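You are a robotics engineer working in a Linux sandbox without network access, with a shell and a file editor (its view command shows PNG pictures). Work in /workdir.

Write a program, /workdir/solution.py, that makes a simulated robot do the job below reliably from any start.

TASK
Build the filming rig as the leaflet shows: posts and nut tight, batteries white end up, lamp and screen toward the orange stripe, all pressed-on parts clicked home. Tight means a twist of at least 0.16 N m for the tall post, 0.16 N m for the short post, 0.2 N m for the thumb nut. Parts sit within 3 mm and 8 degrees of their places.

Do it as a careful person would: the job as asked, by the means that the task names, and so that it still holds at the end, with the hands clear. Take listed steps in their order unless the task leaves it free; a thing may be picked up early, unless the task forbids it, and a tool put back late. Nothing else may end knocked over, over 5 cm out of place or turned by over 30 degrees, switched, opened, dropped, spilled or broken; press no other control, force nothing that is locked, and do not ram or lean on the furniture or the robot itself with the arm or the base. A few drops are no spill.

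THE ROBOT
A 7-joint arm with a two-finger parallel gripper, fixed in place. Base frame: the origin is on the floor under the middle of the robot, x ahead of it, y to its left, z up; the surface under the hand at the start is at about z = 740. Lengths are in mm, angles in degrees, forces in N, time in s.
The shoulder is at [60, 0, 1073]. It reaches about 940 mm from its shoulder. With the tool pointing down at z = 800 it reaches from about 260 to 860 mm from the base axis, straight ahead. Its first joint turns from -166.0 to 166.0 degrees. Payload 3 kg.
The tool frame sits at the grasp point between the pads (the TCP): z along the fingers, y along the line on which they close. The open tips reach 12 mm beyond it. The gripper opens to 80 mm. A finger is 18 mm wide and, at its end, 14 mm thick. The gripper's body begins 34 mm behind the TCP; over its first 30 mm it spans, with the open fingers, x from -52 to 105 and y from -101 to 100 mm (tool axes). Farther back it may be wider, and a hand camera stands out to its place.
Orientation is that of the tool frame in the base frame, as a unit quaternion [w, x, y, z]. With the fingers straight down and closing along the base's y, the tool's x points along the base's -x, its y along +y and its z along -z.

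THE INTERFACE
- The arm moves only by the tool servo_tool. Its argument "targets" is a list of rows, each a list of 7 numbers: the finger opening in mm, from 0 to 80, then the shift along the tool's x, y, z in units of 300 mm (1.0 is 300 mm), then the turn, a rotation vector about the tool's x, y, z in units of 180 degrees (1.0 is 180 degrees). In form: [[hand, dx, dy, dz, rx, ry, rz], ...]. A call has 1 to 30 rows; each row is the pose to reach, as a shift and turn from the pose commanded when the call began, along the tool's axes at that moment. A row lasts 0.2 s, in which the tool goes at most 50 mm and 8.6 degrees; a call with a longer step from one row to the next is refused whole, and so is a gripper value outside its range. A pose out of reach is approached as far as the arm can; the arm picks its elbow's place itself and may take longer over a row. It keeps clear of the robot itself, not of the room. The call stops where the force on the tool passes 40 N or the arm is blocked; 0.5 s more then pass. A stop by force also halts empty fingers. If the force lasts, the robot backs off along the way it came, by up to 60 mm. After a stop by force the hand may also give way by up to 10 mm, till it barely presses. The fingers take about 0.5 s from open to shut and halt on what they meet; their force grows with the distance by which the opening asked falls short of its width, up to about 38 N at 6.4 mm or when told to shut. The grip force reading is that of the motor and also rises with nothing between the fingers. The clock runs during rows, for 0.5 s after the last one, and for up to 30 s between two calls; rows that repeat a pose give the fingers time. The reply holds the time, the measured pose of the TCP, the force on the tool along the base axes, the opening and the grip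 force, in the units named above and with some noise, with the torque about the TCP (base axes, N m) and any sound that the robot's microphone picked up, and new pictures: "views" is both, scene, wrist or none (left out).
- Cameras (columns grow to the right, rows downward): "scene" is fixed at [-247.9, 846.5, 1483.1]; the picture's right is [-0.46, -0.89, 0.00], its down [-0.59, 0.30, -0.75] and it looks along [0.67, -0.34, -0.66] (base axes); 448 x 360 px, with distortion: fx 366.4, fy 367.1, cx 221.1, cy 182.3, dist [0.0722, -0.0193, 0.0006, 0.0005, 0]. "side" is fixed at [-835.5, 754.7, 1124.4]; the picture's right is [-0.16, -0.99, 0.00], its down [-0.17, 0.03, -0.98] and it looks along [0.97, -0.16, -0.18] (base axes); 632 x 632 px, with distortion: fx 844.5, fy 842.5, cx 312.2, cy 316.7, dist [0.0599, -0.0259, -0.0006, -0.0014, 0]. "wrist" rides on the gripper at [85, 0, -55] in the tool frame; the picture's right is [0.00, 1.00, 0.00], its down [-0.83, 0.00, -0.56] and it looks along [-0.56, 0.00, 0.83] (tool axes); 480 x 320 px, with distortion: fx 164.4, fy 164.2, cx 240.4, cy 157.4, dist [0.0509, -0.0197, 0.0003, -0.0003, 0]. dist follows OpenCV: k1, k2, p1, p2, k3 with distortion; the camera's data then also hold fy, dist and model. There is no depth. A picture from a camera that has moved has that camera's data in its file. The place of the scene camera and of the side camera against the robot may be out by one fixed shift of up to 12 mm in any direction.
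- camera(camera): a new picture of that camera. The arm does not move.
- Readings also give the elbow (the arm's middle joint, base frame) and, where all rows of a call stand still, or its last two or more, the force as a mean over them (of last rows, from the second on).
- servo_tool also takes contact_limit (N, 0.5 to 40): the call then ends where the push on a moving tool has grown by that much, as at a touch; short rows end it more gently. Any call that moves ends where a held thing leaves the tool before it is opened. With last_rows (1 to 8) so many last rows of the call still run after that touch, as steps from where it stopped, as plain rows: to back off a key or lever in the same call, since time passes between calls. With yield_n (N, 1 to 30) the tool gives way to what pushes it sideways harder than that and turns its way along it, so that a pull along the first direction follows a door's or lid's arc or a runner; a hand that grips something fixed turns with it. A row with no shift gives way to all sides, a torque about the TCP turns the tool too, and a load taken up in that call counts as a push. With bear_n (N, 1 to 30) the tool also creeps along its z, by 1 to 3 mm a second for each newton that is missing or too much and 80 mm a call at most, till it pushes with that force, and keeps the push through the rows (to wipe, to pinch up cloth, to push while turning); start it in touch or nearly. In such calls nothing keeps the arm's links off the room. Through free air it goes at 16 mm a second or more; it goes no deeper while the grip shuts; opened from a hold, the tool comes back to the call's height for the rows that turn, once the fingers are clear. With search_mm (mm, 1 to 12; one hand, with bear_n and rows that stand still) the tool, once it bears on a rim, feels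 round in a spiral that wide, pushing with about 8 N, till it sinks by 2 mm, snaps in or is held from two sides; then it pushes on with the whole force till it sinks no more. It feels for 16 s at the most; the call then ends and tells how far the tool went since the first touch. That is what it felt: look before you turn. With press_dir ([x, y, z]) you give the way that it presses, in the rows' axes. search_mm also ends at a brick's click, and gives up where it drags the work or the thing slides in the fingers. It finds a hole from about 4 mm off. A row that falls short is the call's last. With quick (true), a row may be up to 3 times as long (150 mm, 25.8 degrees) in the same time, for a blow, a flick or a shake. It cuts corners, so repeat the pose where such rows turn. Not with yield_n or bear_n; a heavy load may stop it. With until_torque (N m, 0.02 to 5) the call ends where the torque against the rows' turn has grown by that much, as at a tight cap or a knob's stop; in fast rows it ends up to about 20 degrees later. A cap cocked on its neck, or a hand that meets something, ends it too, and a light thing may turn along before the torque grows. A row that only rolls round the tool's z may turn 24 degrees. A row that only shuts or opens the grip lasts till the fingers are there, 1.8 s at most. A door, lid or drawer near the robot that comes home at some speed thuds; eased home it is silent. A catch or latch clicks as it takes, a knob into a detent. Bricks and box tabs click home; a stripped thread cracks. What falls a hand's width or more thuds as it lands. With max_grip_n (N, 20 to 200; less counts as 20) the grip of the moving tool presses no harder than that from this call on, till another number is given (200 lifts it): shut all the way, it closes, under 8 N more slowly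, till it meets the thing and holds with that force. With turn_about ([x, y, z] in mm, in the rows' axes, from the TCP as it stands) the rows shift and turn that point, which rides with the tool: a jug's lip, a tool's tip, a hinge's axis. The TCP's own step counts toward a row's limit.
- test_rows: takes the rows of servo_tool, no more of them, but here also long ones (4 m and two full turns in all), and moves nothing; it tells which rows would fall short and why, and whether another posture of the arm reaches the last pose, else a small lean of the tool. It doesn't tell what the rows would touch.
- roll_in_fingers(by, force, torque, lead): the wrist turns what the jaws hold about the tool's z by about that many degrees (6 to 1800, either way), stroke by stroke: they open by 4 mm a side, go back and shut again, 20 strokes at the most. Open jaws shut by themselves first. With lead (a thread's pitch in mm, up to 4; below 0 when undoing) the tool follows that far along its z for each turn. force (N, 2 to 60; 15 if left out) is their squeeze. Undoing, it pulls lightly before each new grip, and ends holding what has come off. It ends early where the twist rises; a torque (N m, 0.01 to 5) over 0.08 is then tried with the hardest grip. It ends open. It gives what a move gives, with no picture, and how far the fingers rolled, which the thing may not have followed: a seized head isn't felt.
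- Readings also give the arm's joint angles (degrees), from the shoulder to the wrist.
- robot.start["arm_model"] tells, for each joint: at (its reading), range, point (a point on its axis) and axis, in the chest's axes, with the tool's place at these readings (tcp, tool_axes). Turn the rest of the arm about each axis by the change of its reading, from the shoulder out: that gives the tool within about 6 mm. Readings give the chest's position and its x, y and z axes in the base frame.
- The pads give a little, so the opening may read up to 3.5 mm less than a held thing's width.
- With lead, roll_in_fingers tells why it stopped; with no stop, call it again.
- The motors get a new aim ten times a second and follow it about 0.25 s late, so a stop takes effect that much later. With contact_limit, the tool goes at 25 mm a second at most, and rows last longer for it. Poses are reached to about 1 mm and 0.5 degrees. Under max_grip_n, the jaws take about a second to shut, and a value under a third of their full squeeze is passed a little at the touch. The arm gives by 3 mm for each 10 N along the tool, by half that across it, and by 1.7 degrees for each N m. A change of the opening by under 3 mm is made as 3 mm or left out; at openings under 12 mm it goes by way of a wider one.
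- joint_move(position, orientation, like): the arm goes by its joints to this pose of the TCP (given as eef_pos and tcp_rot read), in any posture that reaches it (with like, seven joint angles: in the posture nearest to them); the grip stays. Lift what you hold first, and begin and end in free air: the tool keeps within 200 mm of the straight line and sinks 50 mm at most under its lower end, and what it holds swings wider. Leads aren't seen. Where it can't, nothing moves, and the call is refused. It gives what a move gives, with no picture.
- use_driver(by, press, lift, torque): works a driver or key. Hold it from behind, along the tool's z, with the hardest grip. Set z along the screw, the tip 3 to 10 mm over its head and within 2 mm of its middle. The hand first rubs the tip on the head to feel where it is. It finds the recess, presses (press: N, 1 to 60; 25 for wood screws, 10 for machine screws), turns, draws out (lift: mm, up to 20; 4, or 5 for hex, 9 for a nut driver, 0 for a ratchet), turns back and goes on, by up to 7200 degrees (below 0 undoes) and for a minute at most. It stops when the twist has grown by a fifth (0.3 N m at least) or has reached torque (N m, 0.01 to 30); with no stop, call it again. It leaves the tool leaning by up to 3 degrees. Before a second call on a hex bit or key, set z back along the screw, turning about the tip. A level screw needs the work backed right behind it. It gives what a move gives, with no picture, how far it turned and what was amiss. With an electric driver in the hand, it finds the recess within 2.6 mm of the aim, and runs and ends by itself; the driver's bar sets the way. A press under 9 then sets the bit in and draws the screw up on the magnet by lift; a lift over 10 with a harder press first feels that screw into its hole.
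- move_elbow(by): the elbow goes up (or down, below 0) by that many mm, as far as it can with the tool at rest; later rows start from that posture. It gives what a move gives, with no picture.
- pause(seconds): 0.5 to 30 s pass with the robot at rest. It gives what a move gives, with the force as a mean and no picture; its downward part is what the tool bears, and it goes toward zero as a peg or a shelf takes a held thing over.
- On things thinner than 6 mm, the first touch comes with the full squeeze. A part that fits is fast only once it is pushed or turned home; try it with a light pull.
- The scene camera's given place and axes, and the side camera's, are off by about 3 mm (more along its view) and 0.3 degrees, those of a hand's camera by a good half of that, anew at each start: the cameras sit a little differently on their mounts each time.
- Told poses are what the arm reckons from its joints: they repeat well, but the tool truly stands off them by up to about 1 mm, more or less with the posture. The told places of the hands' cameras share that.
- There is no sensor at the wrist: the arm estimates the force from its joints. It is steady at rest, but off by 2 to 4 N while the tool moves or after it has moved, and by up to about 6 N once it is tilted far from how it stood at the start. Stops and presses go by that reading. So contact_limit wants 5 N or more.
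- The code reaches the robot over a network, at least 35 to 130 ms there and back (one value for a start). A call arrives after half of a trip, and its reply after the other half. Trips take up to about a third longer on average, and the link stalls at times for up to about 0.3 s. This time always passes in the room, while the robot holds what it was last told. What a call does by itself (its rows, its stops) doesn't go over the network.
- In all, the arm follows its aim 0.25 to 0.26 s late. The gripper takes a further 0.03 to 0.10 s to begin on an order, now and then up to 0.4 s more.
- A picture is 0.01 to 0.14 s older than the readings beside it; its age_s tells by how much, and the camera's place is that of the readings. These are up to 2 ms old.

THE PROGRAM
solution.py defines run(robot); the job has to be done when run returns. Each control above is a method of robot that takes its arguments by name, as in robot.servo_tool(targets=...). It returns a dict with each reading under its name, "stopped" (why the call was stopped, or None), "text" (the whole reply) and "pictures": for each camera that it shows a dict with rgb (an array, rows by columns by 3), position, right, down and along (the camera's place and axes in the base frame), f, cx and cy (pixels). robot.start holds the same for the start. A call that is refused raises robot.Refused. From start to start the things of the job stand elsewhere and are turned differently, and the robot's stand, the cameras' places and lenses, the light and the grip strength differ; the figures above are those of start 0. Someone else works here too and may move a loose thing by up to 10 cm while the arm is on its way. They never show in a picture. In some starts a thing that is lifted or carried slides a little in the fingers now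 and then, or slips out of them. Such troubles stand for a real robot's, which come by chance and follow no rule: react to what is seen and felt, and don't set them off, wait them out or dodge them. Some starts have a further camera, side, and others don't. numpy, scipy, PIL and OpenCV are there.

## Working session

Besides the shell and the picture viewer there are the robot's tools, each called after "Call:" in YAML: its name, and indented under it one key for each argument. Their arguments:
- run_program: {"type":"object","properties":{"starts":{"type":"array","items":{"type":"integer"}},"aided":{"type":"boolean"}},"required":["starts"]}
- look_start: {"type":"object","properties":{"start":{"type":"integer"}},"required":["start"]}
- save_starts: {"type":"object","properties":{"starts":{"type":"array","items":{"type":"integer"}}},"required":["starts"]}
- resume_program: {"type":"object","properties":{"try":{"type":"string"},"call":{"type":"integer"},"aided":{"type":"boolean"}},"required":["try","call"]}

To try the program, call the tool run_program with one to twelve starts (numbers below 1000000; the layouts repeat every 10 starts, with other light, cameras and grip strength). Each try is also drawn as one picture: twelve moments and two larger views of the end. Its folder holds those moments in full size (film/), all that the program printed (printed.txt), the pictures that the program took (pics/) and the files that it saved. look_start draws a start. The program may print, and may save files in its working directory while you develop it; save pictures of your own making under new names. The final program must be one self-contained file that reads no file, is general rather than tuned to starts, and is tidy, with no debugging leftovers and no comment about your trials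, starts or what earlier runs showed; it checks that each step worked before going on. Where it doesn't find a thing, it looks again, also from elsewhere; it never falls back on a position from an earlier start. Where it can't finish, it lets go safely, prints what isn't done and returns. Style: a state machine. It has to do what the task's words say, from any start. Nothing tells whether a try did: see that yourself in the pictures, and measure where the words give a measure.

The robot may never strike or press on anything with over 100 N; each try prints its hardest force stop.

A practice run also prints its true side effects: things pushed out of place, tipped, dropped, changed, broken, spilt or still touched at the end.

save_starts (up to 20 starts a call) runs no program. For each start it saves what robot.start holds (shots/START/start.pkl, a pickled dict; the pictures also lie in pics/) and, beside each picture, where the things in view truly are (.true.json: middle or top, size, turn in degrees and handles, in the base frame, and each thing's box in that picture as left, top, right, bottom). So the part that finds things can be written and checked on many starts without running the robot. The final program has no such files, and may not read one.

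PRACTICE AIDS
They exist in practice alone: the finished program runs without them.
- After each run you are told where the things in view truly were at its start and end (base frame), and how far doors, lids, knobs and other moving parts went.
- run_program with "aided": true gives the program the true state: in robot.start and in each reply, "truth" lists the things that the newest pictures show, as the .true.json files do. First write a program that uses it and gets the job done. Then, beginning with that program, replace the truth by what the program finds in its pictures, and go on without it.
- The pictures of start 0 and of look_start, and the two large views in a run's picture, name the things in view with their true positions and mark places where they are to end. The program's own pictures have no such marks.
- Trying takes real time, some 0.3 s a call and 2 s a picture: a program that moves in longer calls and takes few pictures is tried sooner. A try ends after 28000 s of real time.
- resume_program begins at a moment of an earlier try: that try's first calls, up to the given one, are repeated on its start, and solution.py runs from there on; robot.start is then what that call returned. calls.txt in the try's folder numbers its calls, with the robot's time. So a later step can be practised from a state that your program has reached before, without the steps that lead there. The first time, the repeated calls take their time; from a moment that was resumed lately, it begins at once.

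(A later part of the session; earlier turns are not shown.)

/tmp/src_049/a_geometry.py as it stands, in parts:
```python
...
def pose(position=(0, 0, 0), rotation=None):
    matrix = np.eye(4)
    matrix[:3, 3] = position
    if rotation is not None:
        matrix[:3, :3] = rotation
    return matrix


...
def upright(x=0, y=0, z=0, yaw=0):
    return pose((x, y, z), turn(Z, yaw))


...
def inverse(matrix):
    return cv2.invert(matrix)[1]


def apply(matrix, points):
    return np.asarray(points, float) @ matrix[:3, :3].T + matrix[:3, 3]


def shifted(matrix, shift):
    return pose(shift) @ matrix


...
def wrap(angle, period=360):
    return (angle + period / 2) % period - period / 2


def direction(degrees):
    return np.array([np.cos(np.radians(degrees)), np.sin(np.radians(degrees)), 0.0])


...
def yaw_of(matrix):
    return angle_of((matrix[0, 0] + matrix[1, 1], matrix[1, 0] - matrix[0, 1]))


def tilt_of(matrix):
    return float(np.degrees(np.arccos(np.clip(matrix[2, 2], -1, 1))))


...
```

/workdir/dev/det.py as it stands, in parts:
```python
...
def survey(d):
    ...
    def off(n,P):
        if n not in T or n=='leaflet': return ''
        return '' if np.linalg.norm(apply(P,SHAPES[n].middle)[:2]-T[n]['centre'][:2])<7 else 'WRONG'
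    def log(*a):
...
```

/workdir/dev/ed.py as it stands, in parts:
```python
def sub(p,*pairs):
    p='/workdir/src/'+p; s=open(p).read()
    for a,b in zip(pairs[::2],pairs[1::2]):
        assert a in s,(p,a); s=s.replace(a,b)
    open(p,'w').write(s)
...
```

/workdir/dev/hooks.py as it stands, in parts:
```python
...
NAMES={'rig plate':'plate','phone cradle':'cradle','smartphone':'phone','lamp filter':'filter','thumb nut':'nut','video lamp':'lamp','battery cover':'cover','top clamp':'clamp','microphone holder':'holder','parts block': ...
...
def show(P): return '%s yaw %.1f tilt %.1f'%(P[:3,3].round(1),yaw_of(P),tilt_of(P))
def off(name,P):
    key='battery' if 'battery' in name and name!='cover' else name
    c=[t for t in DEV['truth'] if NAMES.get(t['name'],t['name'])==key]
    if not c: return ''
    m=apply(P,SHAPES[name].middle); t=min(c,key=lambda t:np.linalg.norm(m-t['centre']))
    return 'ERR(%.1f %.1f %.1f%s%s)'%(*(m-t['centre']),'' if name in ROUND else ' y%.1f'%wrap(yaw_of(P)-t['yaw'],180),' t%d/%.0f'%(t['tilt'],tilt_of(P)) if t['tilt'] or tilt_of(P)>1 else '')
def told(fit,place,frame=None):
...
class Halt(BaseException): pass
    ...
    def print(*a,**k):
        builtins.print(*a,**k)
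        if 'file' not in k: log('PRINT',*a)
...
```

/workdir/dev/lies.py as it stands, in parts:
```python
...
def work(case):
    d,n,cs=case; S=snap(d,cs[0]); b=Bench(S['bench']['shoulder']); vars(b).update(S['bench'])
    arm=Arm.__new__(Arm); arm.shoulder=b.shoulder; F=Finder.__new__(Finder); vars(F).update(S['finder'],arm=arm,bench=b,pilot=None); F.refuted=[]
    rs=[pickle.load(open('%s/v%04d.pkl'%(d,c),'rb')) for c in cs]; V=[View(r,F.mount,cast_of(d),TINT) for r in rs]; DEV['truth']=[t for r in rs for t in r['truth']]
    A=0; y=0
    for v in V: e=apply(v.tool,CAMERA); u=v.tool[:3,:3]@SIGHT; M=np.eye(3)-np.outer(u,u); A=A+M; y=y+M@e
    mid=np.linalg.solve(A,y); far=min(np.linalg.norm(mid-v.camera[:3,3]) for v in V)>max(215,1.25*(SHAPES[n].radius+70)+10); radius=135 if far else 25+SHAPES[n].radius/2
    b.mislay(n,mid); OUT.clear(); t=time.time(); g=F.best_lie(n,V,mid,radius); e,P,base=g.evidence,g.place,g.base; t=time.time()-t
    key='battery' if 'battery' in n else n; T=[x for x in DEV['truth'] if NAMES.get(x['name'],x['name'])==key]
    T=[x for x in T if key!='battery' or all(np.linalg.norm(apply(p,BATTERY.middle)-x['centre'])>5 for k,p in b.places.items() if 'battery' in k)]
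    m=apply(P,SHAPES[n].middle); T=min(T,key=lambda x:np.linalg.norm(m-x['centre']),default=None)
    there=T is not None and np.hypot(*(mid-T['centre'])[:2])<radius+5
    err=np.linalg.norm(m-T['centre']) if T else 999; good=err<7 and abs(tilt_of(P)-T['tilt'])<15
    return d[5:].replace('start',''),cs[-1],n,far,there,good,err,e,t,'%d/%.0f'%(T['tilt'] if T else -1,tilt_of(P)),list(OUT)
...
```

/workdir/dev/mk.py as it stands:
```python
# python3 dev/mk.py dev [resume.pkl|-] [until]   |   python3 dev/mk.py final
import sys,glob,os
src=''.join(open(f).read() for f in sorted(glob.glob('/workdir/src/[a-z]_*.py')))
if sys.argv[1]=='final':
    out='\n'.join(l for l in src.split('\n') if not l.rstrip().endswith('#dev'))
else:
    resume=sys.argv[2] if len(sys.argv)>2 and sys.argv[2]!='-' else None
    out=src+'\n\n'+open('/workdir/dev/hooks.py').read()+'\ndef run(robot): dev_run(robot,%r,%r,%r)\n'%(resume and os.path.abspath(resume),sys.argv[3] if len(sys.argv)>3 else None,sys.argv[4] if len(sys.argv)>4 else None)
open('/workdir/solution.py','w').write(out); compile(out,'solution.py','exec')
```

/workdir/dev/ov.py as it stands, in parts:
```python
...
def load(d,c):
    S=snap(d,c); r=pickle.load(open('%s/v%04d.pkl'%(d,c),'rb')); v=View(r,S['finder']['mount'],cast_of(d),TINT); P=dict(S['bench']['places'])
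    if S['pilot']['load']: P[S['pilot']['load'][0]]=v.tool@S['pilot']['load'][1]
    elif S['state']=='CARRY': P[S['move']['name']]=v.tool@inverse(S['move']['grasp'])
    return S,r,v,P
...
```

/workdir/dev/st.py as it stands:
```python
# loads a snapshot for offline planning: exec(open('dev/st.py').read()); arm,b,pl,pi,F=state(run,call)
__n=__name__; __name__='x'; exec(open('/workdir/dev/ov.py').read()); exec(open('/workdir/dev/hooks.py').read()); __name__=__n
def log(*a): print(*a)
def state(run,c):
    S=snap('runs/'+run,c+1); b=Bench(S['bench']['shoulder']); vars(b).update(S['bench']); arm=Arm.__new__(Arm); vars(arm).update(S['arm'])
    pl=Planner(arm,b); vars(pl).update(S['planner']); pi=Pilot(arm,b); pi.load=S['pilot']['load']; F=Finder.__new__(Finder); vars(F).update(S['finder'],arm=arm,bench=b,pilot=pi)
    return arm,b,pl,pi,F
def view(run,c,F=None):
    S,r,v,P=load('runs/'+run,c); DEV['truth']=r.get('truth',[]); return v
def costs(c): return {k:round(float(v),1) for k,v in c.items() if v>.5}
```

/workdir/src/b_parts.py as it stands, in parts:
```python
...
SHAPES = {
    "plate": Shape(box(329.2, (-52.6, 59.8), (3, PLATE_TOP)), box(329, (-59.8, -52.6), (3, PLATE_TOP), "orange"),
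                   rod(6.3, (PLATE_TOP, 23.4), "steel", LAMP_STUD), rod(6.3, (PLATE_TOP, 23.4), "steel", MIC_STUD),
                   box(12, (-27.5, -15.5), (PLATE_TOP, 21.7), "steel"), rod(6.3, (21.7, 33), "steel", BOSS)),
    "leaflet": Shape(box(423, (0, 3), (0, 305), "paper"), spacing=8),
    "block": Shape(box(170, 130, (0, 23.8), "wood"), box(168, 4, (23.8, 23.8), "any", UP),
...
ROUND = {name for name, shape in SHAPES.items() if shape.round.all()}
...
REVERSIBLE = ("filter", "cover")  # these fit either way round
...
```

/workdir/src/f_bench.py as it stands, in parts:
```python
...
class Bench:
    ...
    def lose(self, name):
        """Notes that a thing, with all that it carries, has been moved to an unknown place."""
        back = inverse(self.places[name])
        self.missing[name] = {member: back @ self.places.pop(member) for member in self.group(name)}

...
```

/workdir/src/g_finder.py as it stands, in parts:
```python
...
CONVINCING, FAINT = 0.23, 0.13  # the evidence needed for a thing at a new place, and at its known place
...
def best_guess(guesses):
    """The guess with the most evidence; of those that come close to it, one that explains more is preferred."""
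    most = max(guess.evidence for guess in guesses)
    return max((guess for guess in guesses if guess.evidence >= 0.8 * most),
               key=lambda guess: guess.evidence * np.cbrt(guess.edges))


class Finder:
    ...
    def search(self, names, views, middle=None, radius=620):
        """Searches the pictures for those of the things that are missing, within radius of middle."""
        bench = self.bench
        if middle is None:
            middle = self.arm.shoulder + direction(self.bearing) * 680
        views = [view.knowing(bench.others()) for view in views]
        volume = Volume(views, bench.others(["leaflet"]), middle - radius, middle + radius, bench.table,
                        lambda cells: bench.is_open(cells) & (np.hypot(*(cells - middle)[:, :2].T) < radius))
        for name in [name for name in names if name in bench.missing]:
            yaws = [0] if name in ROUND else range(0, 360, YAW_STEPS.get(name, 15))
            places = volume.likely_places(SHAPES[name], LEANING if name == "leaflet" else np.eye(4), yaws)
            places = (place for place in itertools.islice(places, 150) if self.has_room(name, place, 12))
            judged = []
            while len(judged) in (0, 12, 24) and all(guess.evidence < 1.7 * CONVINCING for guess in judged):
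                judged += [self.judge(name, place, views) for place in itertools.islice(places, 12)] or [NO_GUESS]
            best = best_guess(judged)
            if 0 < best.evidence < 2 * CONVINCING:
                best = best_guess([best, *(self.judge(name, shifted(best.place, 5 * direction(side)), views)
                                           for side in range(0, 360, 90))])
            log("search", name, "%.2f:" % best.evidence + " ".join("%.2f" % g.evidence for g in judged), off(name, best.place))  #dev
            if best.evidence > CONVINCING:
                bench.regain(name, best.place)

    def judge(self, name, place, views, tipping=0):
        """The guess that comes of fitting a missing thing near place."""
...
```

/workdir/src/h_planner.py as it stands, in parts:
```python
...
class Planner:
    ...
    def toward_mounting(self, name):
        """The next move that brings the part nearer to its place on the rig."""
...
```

```bash
cd /workdir; export OMP_NUM_THREADS=1 OPENBLAS_NUM_THREADS=1; sed -i 's/arm=arm,bench=b,pilot=None/arm=arm,bench=b,pilot=Pilot(arm,b)/' dev/lies.py; python3 dev/lies.py 050_start5316 -v | grep -v "refit" | cut -c1-200; python3 dev/lies.py 050_start5319 c=178 c=182 c=306 c=310 c=312 -v | cut -c1-400; python3 - <<'E'
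exec(open('dev/st.py').read())
arm,b,pl,pi,F=state('050_start5316',308+1)
print(show(b.places['lamp'])); t=time.time(); m=pl.toward_mounting('lamp'); print(time.time()-t, m and (m.kind,m.name,m.grip,costs(m.costs),tilt_of(m.goal)))
E
```

```text
SEEK time 31.5
 true : lam60
 false: 
 wrong: 
EXAMINE time 16.5
 true : lam39 lam41 lam42 lam45 lam47 lam52
 false: 
 wrong: 
050_5316 319 lie lamp 476 (370 769 r55) 0.40 0.28 0.13 0.12 0.13 0.25 0.36 0.18 0.13 0.17 0.15 => 0.40 up(0.00 -0.00 1.00) at(370 770 779)  ERR(-0.2 -0.2 2.0 y0.2)
050_5316 345 lie lamp 476 (77 519 r55) 0.14 0.15 0.28 0.22 0.43 0.19 0.15 0.14 => 0.43 up(1.00 -0.00 -0.00) at(78 521 783)  ERR(-0.6 -0.0 1.3 y59.0 t90/90)
050_5316 374 lie lamp 476 (79 499 r55) 0.46 0.12 0.17 0.14 0.12 0.30 0.28 0.22 0.10 0.14 0.16 => 0.46 up(-0.00 -0.00 1.00) at(80 498 779)  ERR(-0.3 -0.6 2.0 y0.4)
050_5316 403 lie lamp 476 (160 516 r55) 0.47 0.40 0.18 0.16 0.15 0.13 => 0.47 up(0.00 1.00 0.00) at(161 516 765)  ERR(-0.4 0.0 1.2 y-0.5 t90/90)
050_5316 431 lie lamp 476 (372 415 r55) 0.11 0.11 0.13 0.14 0.52 0.33 0.12 0.19 0.39 0.31 0.21 0.13 => 0.52 up(-1.00 -0.00 0.00) at(371 414 783)  ERR(-0.8 -0.5 1.3 y-59.1 t90/90)
050_5316 460 lie lamp 476 (388 350 r55) 0.42 0.14 0.13 0.28 0.21 0.16 0.12 0.19 0.10 => 0.42 up(0.00 0.00 1.00) at(384 344 779)  ERR(0.0 -0.2 2.0 y0.6)
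SEEK time 35.3
 true : cra36 cra44
 false: 
 wrong: 
EXAMINE time 9.9
 true : cra35 cra35
 false: 
 wrong: 
050_5319 178 refit lamp s0.67 n970 c0.77 d(-2.3 6.4 -0.0|-0.0 -0.0 2.1) ERR(-0.6 -0.0 -0.0 y0.2) lie cradle 2773 (403 697 r135) 0.11 0.11 0.12 0.36 => 0.36 up(0.31 -0.95 -0.01) at(417 795 780)  ERR(-0.9 0.3 -1.0 y-17.7 t90/90)
050_5319 182 refit lamp s0.66 n833 c0.79 d(-2.5 6.7 -0.0|0.0 -0.0 2.3) ERR(-0.8 0.2 -0.0 y0.4) lie cradle 458 (416 795 r56) 0.35 => 0.35 up(0.31 -0.95 -0.01) at(417 796 780)  ERR(-1.5 1.4 -1.4 y-17.0 t90/90)
050_5319 306 refit lamp s0.71 n915 c0.78 d(-2.1 6.5 -0.0|-0.0 -0.0 2.3) ERR(-0.4 0.0 -0.0 y0.3) lie cradle 2424 (407 751 r135) 0.11 0.14 0.14 0.45 0.17 0.14 0.10 => 0.45 up(0.31 -0.95 -0.01) at(417 795 780)  ERR(-1.0 0.4 -0.9 y-17.5 t90/90)
050_5319 310 refit lamp s0.64 n837 c0.79 d(-2.5 7.3 0.0|-0.0 -0.0 2.4) ERR(-0.8 0.8 -0.0 y0.4) lie cradle 458 (417 795 r56) 0.35 => 0.35 up(0.31 -0.95 -0.01) at(417 796 780)  ERR(-1.4 1.2 -1.0 y-17.0 t90/90)
[370.  769.9 741.4] yaw 132.2 tilt 0.0
1.0043678283691406 (<Kind.TURN: 'turn upright'>, 'lamp', Grip(point=(-38, 0.2, 61), width=47.6, across='y', force=200, squash=3.5, clearance=13), {'grip': 3.0, 'reach': 2.9, 'lean': 7.5, 'roll': 0.6}, 0.0)
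```

```bash
cd /workdir; export OMP_NUM_THREADS=1 OPENBLAS_NUM_THREADS=1; python3 - <<'E'
exec(open('dev/st.py').read())
C=Counter(); bad=[]
for d in sorted(glob.glob('runs/0[3-5]*')):
    vs=sorted(int(f[-8:-4]) for f in glob.glob(d+'/v*.pkl'))
    for f in sorted(glob.glob(d+'/s*_PLAN.pkl')):
        try: S=pickle.load(open(f,'rb'))
        except Exception: continue
        c=[v for v in vs if v<=S['call']]
        if not c or S['call']-c[-1]>1: continue
        T={NAMES.get(t['name'],t['name']):t for t in pickle.load(open('%s/v%04d.pkl'%(d,c[-1]),'rb')).get('truth') or []}
        for n in ('lamp','cradle','clamp','plate','block','phone'):
            P=S['bench']['places'].get(n)
            if P is None or n not in T or tilt_of(P)>5 or T[n]['tilt']>5 or np.linalg.norm(apply(P,SHAPES[n].middle)-T[n]['centre'])>12: continue
            w=abs(wrap(yaw_of(P)-T[n]['yaw']))>90; C[n,bool(w)]+=1
            if w: bad.append((d[5:],n))
print(C); print(Counter(bad))
E
```

```text
Counter({('plate', False): 1545, ('cradle', False): 1541, ('clamp', False): 1517, ('lamp', False): 1512, ('phone', False): 1508, ('block', False): 410, ('clamp', True): 13, ('lamp', True): 1})
Counter({('039_start63', 'clamp'): 13, ('050_start5316', 'lamp'): 1})
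```

```bash
cd /workdir; export OMP_NUM_THREADS=1 OPENBLAS_NUM_THREADS=1; python3 - <<'E'
exec(open('dev/ed.py').read())
sub('g_finder.py','''            if 0 < best.evidence < 2 * CONVINCING:
                best = best_guess([best, *(self.judge(name, shifted(best.place, 5 * direction(side)), views)
                                           for side in range(0, 360, 90))])
''','''            if best.evidence:
                pivot = pose(apply(best.place, SHAPES[name].middle))
                retries = [pivot @ upright(yaw=180) @ inverse(pivot) @ best.place]
                if best.evidence < 2 * CONVINCING:
                    retries += [shifted(best.place, 5 * direction(side)) for side in range(0, 360, 90)]
                best = best_guess([best, *(self.judge(name, place, views) for place in retries)])
''')
p='/workdir/dev/hooks.py'; s=open(p).read(); s=s.replace("wrap(yaw_of(P)-t['yaw'],180)","wrap(yaw_of(P)-t['yaw'],180 if name in REVERSIBLE else 360)"); open(p,'w').write(s)
p='/workdir/dev/det.py'; s=open(p).read(); s=s.replace("['centre'][:2])<7 else","['centre'][:2])<7 and (n in ROUND or n in REVERSIBLE or abs(wrap(yaw_of(P)-T[n]['yaw']))<20) else"); open(p,'w').write(s)
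E
python3 dev/mk.py dev; python3 - <<'E'
exec(open('dev/st.py').read())
run='050_start5316'
arm,b,pl,pi,F=state(run,295); cs=[int(f[-8:-4]) for f in sorted(glob.glob('runs/'+run+'/v*.pkl'))]; V=[view(run,c) for c in cs if 296<c<=309]
last=b.places['lamp'][:3,3]; b.lose('lamp'); F.search(['lamp'],V,last,230); print(show(b.places['lamp']))
m=pl.toward_mounting('lamp'); print(m and (m.kind,m.name,m.grip,costs(m.costs),tilt_of(m.goal)))
E
(python3 dev/det.py 039_start63 050_start205 050_start5310 050_start5311 050_start5312 050_start5313 048_start139 048_start140 048_start141 > /tmp/d1 &  python3 dev/det.py 050_start5314 050_start5315 050_start5316 050_start5319 048_start147 048_start142 048_start143 048_start145 048_start146 > /tmp/d2; wait); cat /tmp/d1 /tmp/d2
```

```text
search lamp 0.56:0.56 0.35 0.10 0.08 0.11 0.05 0.05 0.03 0.07 0.08 0.04 0.02 ERR(-0.3 -0.3 2.0 y0.2)
[369.6 769.6 741.4] yaw -47.8 tilt 0.0
(<Kind.DRAG: 'draw nearer'>, 'lamp', Grip(point=(38.3, -32.5, 40), width=7, across='x', force=200, squash=3.5, clearance=13), {'itself': 2.4, 'lean': 3.7, 'way': 3.4}, 0.0)
63 pla 53 lea 74 blo 41 lam 48 cra 58 nut 54 sho 45 hol 83 cov 90 win 40 cla 50 tal 58 22s
05 pla 62 lea 79 blo 52 lam 60 cra 67 nut 53 sho 50 hol 77 cov 91 win 43 cla 65 tal 63 23s
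10 pla 60 lea 78 blo 45 lam 61 cra 56 nut 46 sho 49 hol 81 cov 86 win 45 cla 58 tal 65 23s
11 pla 57 lea 57 blo 49 lam 55 cra 57 nut 52 sho 40 hol 71 cov 85 win 44 cla 68 tal 61 22s
12 pla 54 lea 73 blo 50 lam 64 cra 56 nut 53 sho 52 hol 66 cov 75 win 43 cla 57 tal 35 25s
13 pla 57 lea 58 blo 46 lam 50 cra 60 nut 53 sho 48 hol 84 cov 90 win 39 cla 50 tal 64 24s
39 pla 59 lea 66 blo 46 lam 47 cra 59 nut 55 sho 47 hol 59 cov 89 win 45 cla 51 tal 58 23s
40 pla 65 lea 73 blo 50 lam 60 cra 52 nut 54 sho 49 hol 79 cov 88 win 47 cla 58 tal 64 32s
41 pla 49 lea 71 blo 45 lam 58 cra 54 nut 51 sho 41 hol 70 cov 82 win 39 cla 58 tal 66 24s
14 pla 62 lea 80 blo 50 lam 60 cra 53 nut 46 sho 45 hol 79 cov 81 win 39 cla 60 tal 52 22s
15 pla 57 lea 65 blo 47 lam 58 cra 67 nut 52 sho 50 hol 81 cov 83 win 40 cla 56 tal 57 22s
16 pla 61 lea 65 blo 45 lam 53 cra 56 nut 61 sho 47 hol 73 cov 80 win 39 cla 57 tal 62 24s
19 pla 56 lea 71 blo 43 lam 47 cra 58 nut 53 sho 51 hol 65 cov 89 win 44 cla 53 tal 53 22s
47 pla 57 lea 58 blo 34 lam 57 cra 53 nut 46 sho 66 hol 79 cov 88 win 42 cla 43 tal 49 30s
42 pla 57 lea 72 blo 50 lam 61 cra 55 nut 50 sho 51 hol 71 cov 74 win 45 cla 55 tal 35 24s
43 pla 59 lea 77 blo 48 lam 52 cra 63 nut 48 sho 51 hol 84 cov 88 win 42 cla 53 tal 62 24s
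45 pla 58 lea 76 blo 48 lam 62 cra 66 nut 54 sho 49 hol 82 cov 84 win 42 cla 60 tal 60 27s
46 pla 58 lea 69 blo 45 lam 51 cra 58 nut 62 sho 47 hol 73 cov 80 win 40 cla 55 tal 64 24s
```

```bash
cd /workdir; export OMP_NUM_THREADS=1 OPENBLAS_NUM_THREADS=1; cp -r src /tmp/src_051; python3 dev/mk.py dev - - 0.3; rm -rf runs/0[012]*
```

```text
(no output)
```

Call:
run_program:
  starts: [6320,6321,6322,6323,6324,6325,6326,6329]
  aided: true

```text
start 6320: the program ran to its end; ended at 1533 s after 550 calls; force stops 0; side effects: none; picture: runs/051_start6320/film.png
truly, at the start (base frame, mm): rig plate middle [494.0, 590.0, 757.0], turned -41.0 degrees; phone cradle middle [188.0, 840.0, 788.0], turned -18.0 degrees; smartphone middle [778.0, 441.0, 781.0], turned -46.0 degrees; microphone middle [746.0, 340.0, 795.0], turned -46.0 degrees; lamp filter middle [744.0, 407.0, 790.0], turned -46.0 degrees; battery middle [670.0, 419.0, 770.0], turned -46.0 degrees; battery middle [704.0, 383.0, 770.0], turned -46.0 degrees; tall post middle [308.0, 758.0, 776.0], turned 128.0 degrees; short post middle [467.0, 385.0, 764.0], turned 115.0 degrees; thumb nut middle [343.0, 506.0, 749.0], turned 169.0 degrees; video lamp middle [348.0, 834.0, 777.0], turned -63.0 degrees; battery cover middle [249.0, 557.0, 749.0], turned -57.0 degrees; top clamp middle [423.0, 461.0, 751.0], turned -35.0 degrees; microphone holder middle [566.0, 308.0, 762.0], turned -35.0 degrees; windscreen middle [698.0, 268.0, 762.0], turned -76.0 degrees; parts block middle [744.0, 407.0, 752.0], turned -46.0 degrees
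truly, at the end (base frame, mm): rig plate middle [494.0, 591.0, 757.0], turned -41.0 degrees; phone cradle middle [492.0, 589.0, 799.0], turned -41.0 degrees; smartphone middle [715.0, 436.0, 781.0], turned -35.0 degrees; microphone middle [703.0, 331.0, 795.0], turned -34.0 degrees; lamp filter middle [686.0, 394.0, 790.0], turned -34.0 degrees; battery middle [389.0, 701.0, 873.0], turned 40.0 degrees; battery middle [455.0, 658.0, 758.0], turned 39.0 degrees; tall post middle [398.0, 687.0, 788.0], turned 118.0 degrees; short post middle [602.0, 510.0, 775.0], turned 122.0 degrees; thumb nut middle [479.0, 574.0, 772.0], turned -75.0 degrees; video lamp middle [396.0, 684.0, 849.0], turned -41.0 degrees; battery cover middle [249.0, 557.0, 749.0], turned -57.0 degrees; top clamp middle [423.0, 461.0, 751.0], turned -35.0 degrees; microphone holder middle [602.0, 510.0, 809.0], turned -29.0 degrees; windscreen middle [698.0, 268.0, 762.0], turned -76.0 degrees; leaflet middle [645.0, 774.0, 873.0], turned -45.0 degrees
holder, carry: dropped on purpose
holder, carry: the arm was stopped on its way: stopped in row 7: the held thing left the tool; the commanded pose is now the measured one
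right battery, carry: dropped on purpose
right battery, plan: no way to go on was found
right battery, plan: no way to go on was found
right battery, plan: no way to go on was found
right battery, plan: no way to go on was found
right battery, plan: no way to go on was found
right battery, plan: no way to go on was found
Not done: right battery, filter, cover, phone, microphone, windscreen, clamp

start 6321: the program ran to its end; ended at 917 s after 314 calls; force stops 0; side effects: none; picture: runs/051_start6321/film.png
truly, at the start (base frame, mm): rig plate middle [515.0, 620.0, 757.0], turned -61.0 degrees; phone cradle middle [151.0, 801.0, 788.0], turned -86.0 degrees; smartphone middle [813.0, 439.0, 781.0], turned -51.0 degrees; microphone middle [772.0, 342.0, 795.0], turned -51.0 degrees; lamp filter middle [775.0, 409.0, 790.0], turned -51.0 degrees; battery middle [703.0, 427.0, 770.0], turned -51.0 degrees; battery middle [734.0, 388.0, 770.0], turned -51.0 degrees; tall post middle [252.0, 750.0, 776.0], turned 121.0 degrees; short post middle [422.0, 368.0, 764.0], turned 156.0 degrees; thumb nut middle [331.0, 487.0, 749.0], turned 156.0 degrees; video lamp middle [378.0, 834.0, 777.0], turned -52.0 degrees; battery cover middle [201.0, 653.0, 749.0], turned -44.0 degrees; top clamp middle [431.0, 498.0, 751.0], turned -63.0 degrees; microphone holder middle [605.0, 401.0, 762.0], turned -29.0 degrees; windscreen middle [710.0, 293.0, 762.0], turned -10.0 degrees
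truly, at the end (base frame, mm): rig plate middle [504.0, 585.0, 757.0], turned -50.0 degrees; phone cradle middle [204.0, 932.0, 762.0], turned 58.0 degrees; smartphone middle [813.0, 439.0, 781.0], turned -51.0 degrees; microphone middle [772.0, 342.0, 795.0], turned -51.0 degrees; lamp filter middle [775.0, 409.0, 790.0], turned -51.0 degrees; battery middle [703.0, 427.0, 770.0], turned -51.0 degrees; battery middle [734.0, 388.0, 770.0], turned -51.0 degrees; tall post middle [426.0, 695.0, 788.0], turned 31.0 degrees; short post middle [598.0, 487.0, 775.0], turned 152.0 degrees; thumb nut middle [331.0, 487.0, 749.0], turned 156.0 degrees; video lamp middle [264.0, 744.0, 777.0], turned -52.0 degrees; battery cover middle [201.0, 653.0, 749.0], turned -44.0 degrees; top clamp middle [431.0, 498.0, 751.0], turned -63.0 degrees; microphone holder middle [605.0, 401.0, 762.0], turned -29.0 degrees; windscreen middle [710.0, 293.0, 762.0], turned -10.0 degrees; rice spoon middle [-121.0, 977.0, 747.0], turned -45.0 degrees
tall post, carry: dropped on purpose
cradle, carry: dropped on purpose
cradle, plan: no way to go on was found
cradle, plan: no way to go on was found
cradle, plan: no way to go on was found
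cradle, plan: no way to go on was found
cradle, plan: no way to go on was found
cradle, plan: no way to go on was found
Not done: cradle, nut, lamp, holder, left battery, right battery, filter, cover, phone, microphone, windscreen, clamp

start 6322: the program ran to its end; ended at 3445 s after 1261 calls; force stops 0; side effects: none; picture: runs/051_start6322/film.png
truly, at the start (base frame, mm): rig plate middle [473.0, 589.0, 757.0], turned -43.0 degrees; phone cradle middle [172.0, 745.0, 788.0], turned -71.0 degrees; smartphone middle [743.0, 474.0, 781.0], turned -42.0 degrees; microphone middle [717.0, 372.0, 795.0], turned -42.0 degrees; lamp filter middle [710.0, 438.0, 790.0], turned -42.0 degrees; battery middle [636.0, 446.0, 770.0], turned -42.0 degrees; battery middle [673.0, 412.0, 770.0], turned -42.0 degrees; tall post middle [452.0, 772.0, 776.0], turned 120.0 degrees; short post middle [563.0, 322.0, 764.0], turned 105.0 degrees; thumb nut middle [323.0, 544.0, 749.0], turned 131.0 degrees; video lamp middle [353.0, 820.0, 777.0], turned -59.0 degrees; battery cover middle [278.0, 792.0, 749.0], turned -25.0 degrees; top clamp middle [412.0, 458.0, 751.0], turned -47.0 degrees; microphone holder middle [632.0, 339.0, 762.0], turned -32.0 degrees; windscreen middle [668.0, 204.0, 762.0], turned -49.0 degrees
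truly, at the end (base frame, mm): rig plate middle [472.0, 589.0, 757.0], turned -43.0 degrees; phone cradle middle [471.0, 587.0, 799.0], turned -43.0 degrees; smartphone middle [700.0, 444.0, 781.0], turned -43.0 degrees; microphone middle [673.0, 341.0, 795.0], turned -43.0 degrees; lamp filter middle [667.0, 408.0, 790.0], turned -43.0 degrees; battery middle [572.0, 394.0, 763.0], turned -50.0 degrees; battery middle [628.0, 382.0, 770.0], turned -43.0 degrees; tall post middle [380.0, 688.0, 788.0], turned 102.0 degrees; short post middle [578.0, 504.0, 775.0], turned 123.0 degrees; thumb nut middle [457.0, 573.0, 772.0], turned -111.0 degrees; video lamp middle [378.0, 685.0, 849.0], turned -43.0 degrees; battery cover middle [129.0, 736.0, 749.0], turned -14.0 degrees; top clamp middle [412.0, 458.0, 751.0], turned -47.0 degrees; microphone holder middle [578.0, 504.0, 809.0], turned -15.0 degrees; windscreen middle [668.0, 204.0, 762.0], turned -49.0 degrees; rice spoon middle [-121.0, 977.0, 747.0], turned -45.0 degrees
tall post, carry: dropped on purpose
left battery, carry: dropped on purpose
left battery, plan: not found: left battery
left battery, plan: not found: left battery
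left battery, plan: not found: left battery
left battery, plan: not found: left battery
left battery, plan: not found: left battery
left battery, plan: not found: left battery
Not done: left battery, right battery, filter, cover, phone, microphone, windscreen, clamp

start 6323: the program ran to its end; ended at 1786 s after 692 calls; force stops 0; side effects: none; picture: runs/051_start6323/film.png
truly, at the start (base frame, mm): rig plate middle [511.0, 604.0, 757.0], turned -39.0 degrees; phone cradle middle [233.0, 826.0, 788.0], turned -95.0 degrees; smartphone middle [817.0, 451.0, 781.0], turned -53.0 degrees; microphone middle [773.0, 355.0, 795.0], turned -53.0 degrees; lamp filter middle [779.0, 422.0, 790.0], turned -53.0 degrees; battery middle [706.0, 443.0, 770.0], turned -53.0 degrees; battery middle [737.0, 403.0, 770.0], turned -53.0 degrees; tall post middle [291.0, 740.0, 776.0], turned 133.0 degrees; short post middle [510.0, 305.0, 764.0], turned 115.0 degrees; thumb nut middle [322.0, 546.0, 749.0], turned 145.0 degrees; video lamp middle [381.0, 827.0, 777.0], turned -19.0 degrees; battery cover middle [327.0, 615.0, 749.0], turned -52.0 degrees; top clamp middle [387.0, 520.0, 751.0], turned -34.0 degrees; microphone holder middle [540.0, 404.0, 762.0], turned -70.0 degrees; windscreen middle [613.0, 359.0, 762.0], turned -83.0 degrees
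truly, at the end (base frame, mm): rig plate middle [510.0, 605.0, 757.0], turned -39.0 degrees; phone cradle middle [509.0, 603.0, 799.0], turned -38.0 degrees; smartphone middle [523.0, 622.0, 798.0], turned -38.0 degrees; microphone middle [621.0, 528.0, 855.0], turned -8.0 degrees; lamp filter middle [397.0, 681.0, 861.0], turned -39.0 degrees; battery middle [402.0, 711.0, 873.0], turned 7.0 degrees; battery middle [426.0, 691.0, 873.0], turned 28.0 degrees; tall post middle [411.0, 698.0, 788.0], turned 129.0 degrees; short post middle [621.0, 528.0, 775.0], turned 122.0 degrees; thumb nut middle [496.0, 588.0, 772.0], turned -42.0 degrees; video lamp middle [409.0, 695.0, 849.0], turned -39.0 degrees; battery cover middle [414.0, 701.0, 896.0], turned -39.0 degrees; top clamp middle [525.0, 624.0, 838.0], turned -38.0 degrees; microphone holder middle [621.0, 528.0, 809.0], turned -77.0 degrees; windscreen middle [621.0, 528.0, 899.0], turned -33.0 degrees; parts block middle [782.0, 408.0, 752.0], turned -53.0 degrees
cradle, carry: dropped on purpose
nut, carry: dropped on purpose
The rig is built.

start 6324: the program ran to its end; ended at 1769 s after 690 calls; force stops 0; side effects: none; picture: runs/051_start6324/film.png
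truly, at the start (base frame, mm): rig plate middle [530.0, 577.0, 757.0], turned -40.0 degrees; phone cradle middle [183.0, 769.0, 788.0], turned -78.0 degrees; smartphone middle [788.0, 418.0, 781.0], turned -56.0 degrees; microphone middle [739.0, 324.0, 795.0], turned -56.0 degrees; lamp filter middle [748.0, 391.0, 790.0], turned -56.0 degrees; battery middle [677.0, 415.0, 770.0], turned -56.0 degrees; battery middle [705.0, 374.0, 770.0], turned -56.0 degrees; tall post middle [426.0, 786.0, 776.0], turned 131.0 degrees; short post middle [477.0, 420.0, 764.0], turned 170.0 degrees; thumb nut middle [332.0, 511.0, 749.0], turned 136.0 degrees; video lamp middle [353.0, 835.0, 777.0], turned -21.0 degrees; battery cover middle [353.0, 725.0, 749.0], turned -39.0 degrees; top clamp middle [431.0, 455.0, 751.0], turned -77.0 degrees; microphone holder middle [482.0, 351.0, 762.0], turned -61.0 degrees; windscreen middle [572.0, 229.0, 762.0], turned -36.0 degrees; parts block middle [748.0, 391.0, 752.0], turned -56.0 degrees
truly, at the end (base frame, mm): rig plate middle [530.0, 576.0, 757.0], turned -40.0 degrees; phone cradle middle [528.0, 574.0, 799.0], turned -40.0 degrees; smartphone middle [543.0, 592.0, 798.0], turned -40.0 degrees; microphone middle [640.0, 497.0, 855.0], turned -40.0 degrees; lamp filter middle [417.0, 652.0, 861.0], turned -40.0 degrees; battery middle [422.0, 683.0, 873.0], turned 51.0 degrees; battery middle [447.0, 662.0, 873.0], turned 46.0 degrees; tall post middle [432.0, 670.0, 788.0], turned 108.0 degrees; short post middle [640.0, 498.0, 775.0], turned -169.0 degrees; thumb nut middle [516.0, 559.0, 772.0], turned -85.0 degrees; video lamp middle [430.0, 667.0, 849.0], turned -39.0 degrees; battery cover middle [435.0, 673.0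, 896.0], turned -39.0 degrees; top clamp middle [545.0, 595.0, 838.0], turned -40.0 degrees; microphone holder middle [640.0, 498.0, 809.0], turned -71.0 degrees; windscreen middle [640.0, 497.0, 899.0], turned -30.0 degrees; parts block middle [740.0, 388.0, 752.0], turned -56.0 degrees
tall post, carry: dropped on purpose
nut, carry: dropped on purpose
filter, carry: dropped on purpose
The rig is built.

start 6325: the program ran to its end; ended at 1867 s after 746 calls; force stops 0; side effects: none; picture: runs/051_start6325/film.png
truly, at the start (base frame, mm): rig plate middle [508.0, 594.0, 757.0], turned -52.0 degrees; phone cradle middle [193.0, 822.0, 788.0], turned -55.0 degrees; smartphone middle [810.0, 438.0, 781.0], turned -38.0 degrees; microphone middle [792.0, 334.0, 795.0], turned -38.0 degrees; lamp filter middle [780.0, 400.0, 790.0], turned -38.0 degrees; battery middle [705.0, 401.0, 770.0], turned -38.0 degrees; battery middle [745.0, 371.0, 770.0], turned -38.0 degrees; tall post middle [315.0, 687.0, 776.0], turned 123.0 degrees; short post middle [552.0, 375.0, 764.0], turned 145.0 degrees; thumb nut middle [325.0, 550.0, 749.0], turned 155.0 degrees; video lamp middle [355.0, 826.0, 777.0], turned -34.0 degrees; battery cover middle [211.0, 642.0, 749.0], turned -45.0 degrees; top clamp middle [431.0, 485.0, 751.0], turned -46.0 degrees; microphone holder middle [453.0, 328.0, 762.0], turned -34.0 degrees; windscreen middle [641.0, 189.0, 762.0], turned -48.0 degrees; parts block middle [780.0, 400.0, 752.0], turned -38.0 degrees
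truly, at the end (base frame, mm): rig plate middle [519.0, 568.0, 757.0], turned -51.0 degrees; phone cradle middle [517.0, 567.0, 799.0], turned -51.0 degrees; smartphone middle [535.0, 581.0, 798.0], turned -51.0 degrees; microphone middle [612.0, 470.0, 855.0], turned -20.0 degrees; lamp filter middle [424.0, 666.0, 861.0], turned -51.0 degrees; battery middle [434.0, 695.0, 873.0], turned 9.0 degrees; battery middle [455.0, 669.0, 873.0], turned 4.0 degrees; tall post middle [442.0, 679.0, 788.0], turned 103.0 degrees; short post middle [612.0, 470.0, 775.0], turned 131.0 degrees; thumb nut middle [502.0, 555.0, 772.0], turned -96.0 degrees; video lamp middle [439.0, 677.0, 849.0], turned -51.0 degrees; battery cover middle [445.0, 682.0, 896.0], turned -50.0 degrees; top clamp middle [538.0, 584.0, 838.0], turned -51.0 degrees; microphone holder middle [612.0, 470.0, 809.0], turned -38.0 degrees; windscreen middle [612.0, 470.0, 899.0], turned -25.0 degrees; parts block middle [771.0, 397.0, 752.0], turned -38.0 degrees
short post, carry: the arm was stopped on its way: stopped in row 7: the held thing left the tool; the commanded pose is now the measured one
holder, carry: dropped on purpose
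right battery, carry: dropped on purpose
The rig is built.

start 6326: the program ran to its end; ended at 1770 s after 623 calls; force stops 0; side effects: none; picture: runs/051_start6326/film.png
truly, at the start (base frame, mm): rig plate middle [527.0, 611.0, 757.0], turned -48.0 degrees; phone cradle middle [173.0, 778.0, 788.0], turned -81.0 degrees; smartphone middle [792.0, 434.0, 781.0], turned -33.0 degrees; microphone middle [783.0, 329.0, 795.0], turned -33.0 degrees; lamp filter middle [766.0, 394.0, 790.0], turned -33.0 degrees; battery middle [691.0, 389.0, 770.0], turned -33.0 degrees; battery middle [733.0, 362.0, 770.0], turned -33.0 degrees; tall post middle [263.0, 745.0, 776.0], turned 148.0 degrees; short post middle [606.0, 392.0, 764.0], turned 129.0 degrees; thumb nut middle [313.0, 488.0, 749.0], turned 102.0 degrees; video lamp middle [382.0, 790.0, 777.0], turned -47.0 degrees; battery cover middle [255.0, 552.0, 749.0], turned -43.0 degrees; top clamp middle [342.0, 580.0, 751.0], turned -53.0 degrees; microphone holder middle [581.0, 344.0, 762.0], turned -29.0 degrees; windscreen middle [658.0, 315.0, 762.0], turned -38.0 degrees
truly, at the end (base frame, mm): rig plate middle [531.0, 587.0, 757.0], turned -43.0 degrees; phone cradle middle [529.0, 585.0, 799.0], turned -43.0 degrees; smartphone middle [747.0, 389.0, 781.0], turned -30.0 degrees; microphone middle [744.0, 284.0, 795.0], turned -30.0 degrees; lamp filter middle [723.0, 348.0, 790.0], turned -30.0 degrees; battery middle [430.0, 700.0, 873.0], turned 2.0 degrees; battery middle [613.0, 497.0, 758.0], turned -21.0 degrees; tall post middle [439.0, 687.0, 788.0], turned 47.0 degrees; short post middle [636.0, 502.0, 775.0], turned 152.0 degrees; thumb nut middle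 [516.0, 571.0, 772.0], turned -144.0 degrees; video lamp middle [436.0, 684.0, 849.0], turned -44.0 degrees; battery cover middle [255.0, 552.0, 749.0], turned -43.0 degrees; top clamp middle [342.0, 580.0, 751.0], turned -53.0 degrees; microphone holder middle [636.0, 502.0, 809.0], turned -12.0 degrees; windscreen middle [556.0, 261.0, 762.0], turned -39.0 degrees; parts block middle [723.0, 348.0, 752.0], turned -30.0 degrees
tall post, carry: dropped on purpose
right battery, carry: dropped on purpose
right battery, plan: no way to go on was found
right battery, plan: no way to go on was found
right battery, plan: no way to go on was found
right battery, plan: no way to go on was found
right battery, plan: no way to go on was found
right battery, plan: no way to go on was found
Not done: right battery, filter, cover, phone, microphone, windscreen, clamp

start 6329: the program ran to its end; ended at 786 s after 302 calls; force stops 0; side effects: none; picture: runs/051_start6329/film.png
truly, at the start (base frame, mm): rig plate middle [515.0, 628.0, 757.0], turned -48.0 degrees; phone cradle middle [166.0, 841.0, 788.0], turned -22.0 degrees; smartphone middle [801.0, 413.0, 781.0], turned -59.0 degrees; microphone middle [748.0, 322.0, 795.0], turned -59.0 degrees; lamp filter middle [760.0, 388.0, 790.0], turned -59.0 degrees; battery middle [691.0, 416.0, 770.0], turned -59.0 degrees; battery middle [716.0, 373.0, 770.0], turned -59.0 degrees; tall post middle [344.0, 743.0, 776.0], turned 152.0 degrees; short post middle [544.0, 307.0, 764.0], turned 135.0 degrees; thumb nut middle [276.0, 573.0, 749.0], turned 158.0 degrees; video lamp middle [370.0, 821.0, 777.0], turned -41.0 degrees; battery cover middle [212.0, 614.0, 749.0], turned -15.0 degrees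; top clamp middle [426.0, 435.0, 751.0], turned -58.0 degrees; microphone holder middle [608.0, 323.0, 762.0], turned -52.0 degrees; windscreen middle [680.0, 266.0, 762.0], turned -31.0 degrees
truly, at the end (base frame, mm): rig plate middle [515.0, 597.0, 757.0], turned -40.0 degrees; phone cradle middle [166.0, 841.0, 788.0], turned -22.0 degrees; smartphone middle [801.0, 413.0, 781.0], turned -59.0 degrees; microphone middle [748.0, 322.0, 795.0], turned -59.0 degrees; lamp filter middle [760.0, 388.0, 790.0], turned -59.0 degrees; battery middle [691.0, 416.0, 770.0], turned -59.0 degrees; battery middle [716.0, 373.0, 770.0], turned -59.0 degrees; tall post middle [310.0, 746.0, 753.0], turned 76.0 degrees; short post middle [544.0, 307.0, 764.0], turned 135.0 degrees; thumb nut middle [276.0, 573.0, 749.0], turned 158.0 degrees; video lamp middle [370.0, 821.0, 777.0], turned -41.0 degrees; battery cover middle [212.0, 614.0, 749.0], turned -15.0 degrees; top clamp middle [426.0, 435.0, 751.0], turned -58.0 degrees; microphone holder middle [608.0, 323.0, 762.0], turned -52.0 degrees; windscreen middle [680.0, 266.0, 762.0], turned -31.0 degrees; leaflet middle [609.0, 807.0, 873.0], turned -45.0 degrees
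tall post, carry: dropped on purpose
tall post, plan: no way to go on was found
tall post, plan: no way to go on was found
tall post, plan: no way to go on was found
tall post, plan: no way to go on was found
tall post, plan: no way to go on was found
tall post, plan: no way to go on was found
Not done: tall post, short post, cradle, nut, lamp, holder, left battery, right battery, filter, cover, phone, microphone, windscreen, clamp
```

```bash
cd /workdir; ls; wc -l src/*.py; ls runs | tail -20; cat dev/gym.py | head -40
```

```text
dev
pics
runs
shots
solution.py
src
start0
   251 src/a_geometry.py
   160 src/b_parts.py
   368 src/c_vision.py
    77 src/d_search.py
   183 src/e_arm.py
   234 src/f_bench.py
   310 src/g_finder.py
   357 src/h_planner.py
   408 src/i_builder.py
  2348 total
049_start206
049_start207
049_start208
050_start205
050_start5310
050_start5311
050_start5312
050_start5313
050_start5314
050_start5315
050_start5316
050_start5319
051_start6320
051_start6321
051_start6322
051_start6323
051_start6324
051_start6325
051_start6326
051_start6329
# the recoveries of a batch: python3 dev/gym.py 038 [start...]
import sys,glob,re
for d in sorted(glob.glob('/workdir/runs/%s_start*'%sys.argv[1])):
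    if sys.argv[2:] and d.split('start')[1] not in sys.argv[2:]: continue
    L=open(d+'/log.txt').read().split('\n'); print('---',d.split('/')[-1],[l for l in L if '==' in l][-1:]); on=False; prev=None
    for l in L:
        w=l.split(' ')
        if len(w)<2: continue
        k=w[1]
        if k=='PRINT' and 'purpose' not in l or k=='DROP':
            on=True
            if w[1:]!=prev: print(l[:120])
            prev=w[1:]
        elif k=='CHECK': on=False
        elif k=='lie':
            e=sorted(map(float,re.findall(r' (\d\.\d\d)',l.split('=>')[0])))[::-1]; print('  ',w[0],'lie',w[2],'2nd %.2f'%(e+[0,0])[1],l.split('=>')[1].replace('0.00','0').replace('1.00','1').replace('  ',' '))
        elif on and k=='MOVE': print('  ',l.split('{')[0][:70])
        elif k=='SLID' and on: print('  ',l[:80])
```

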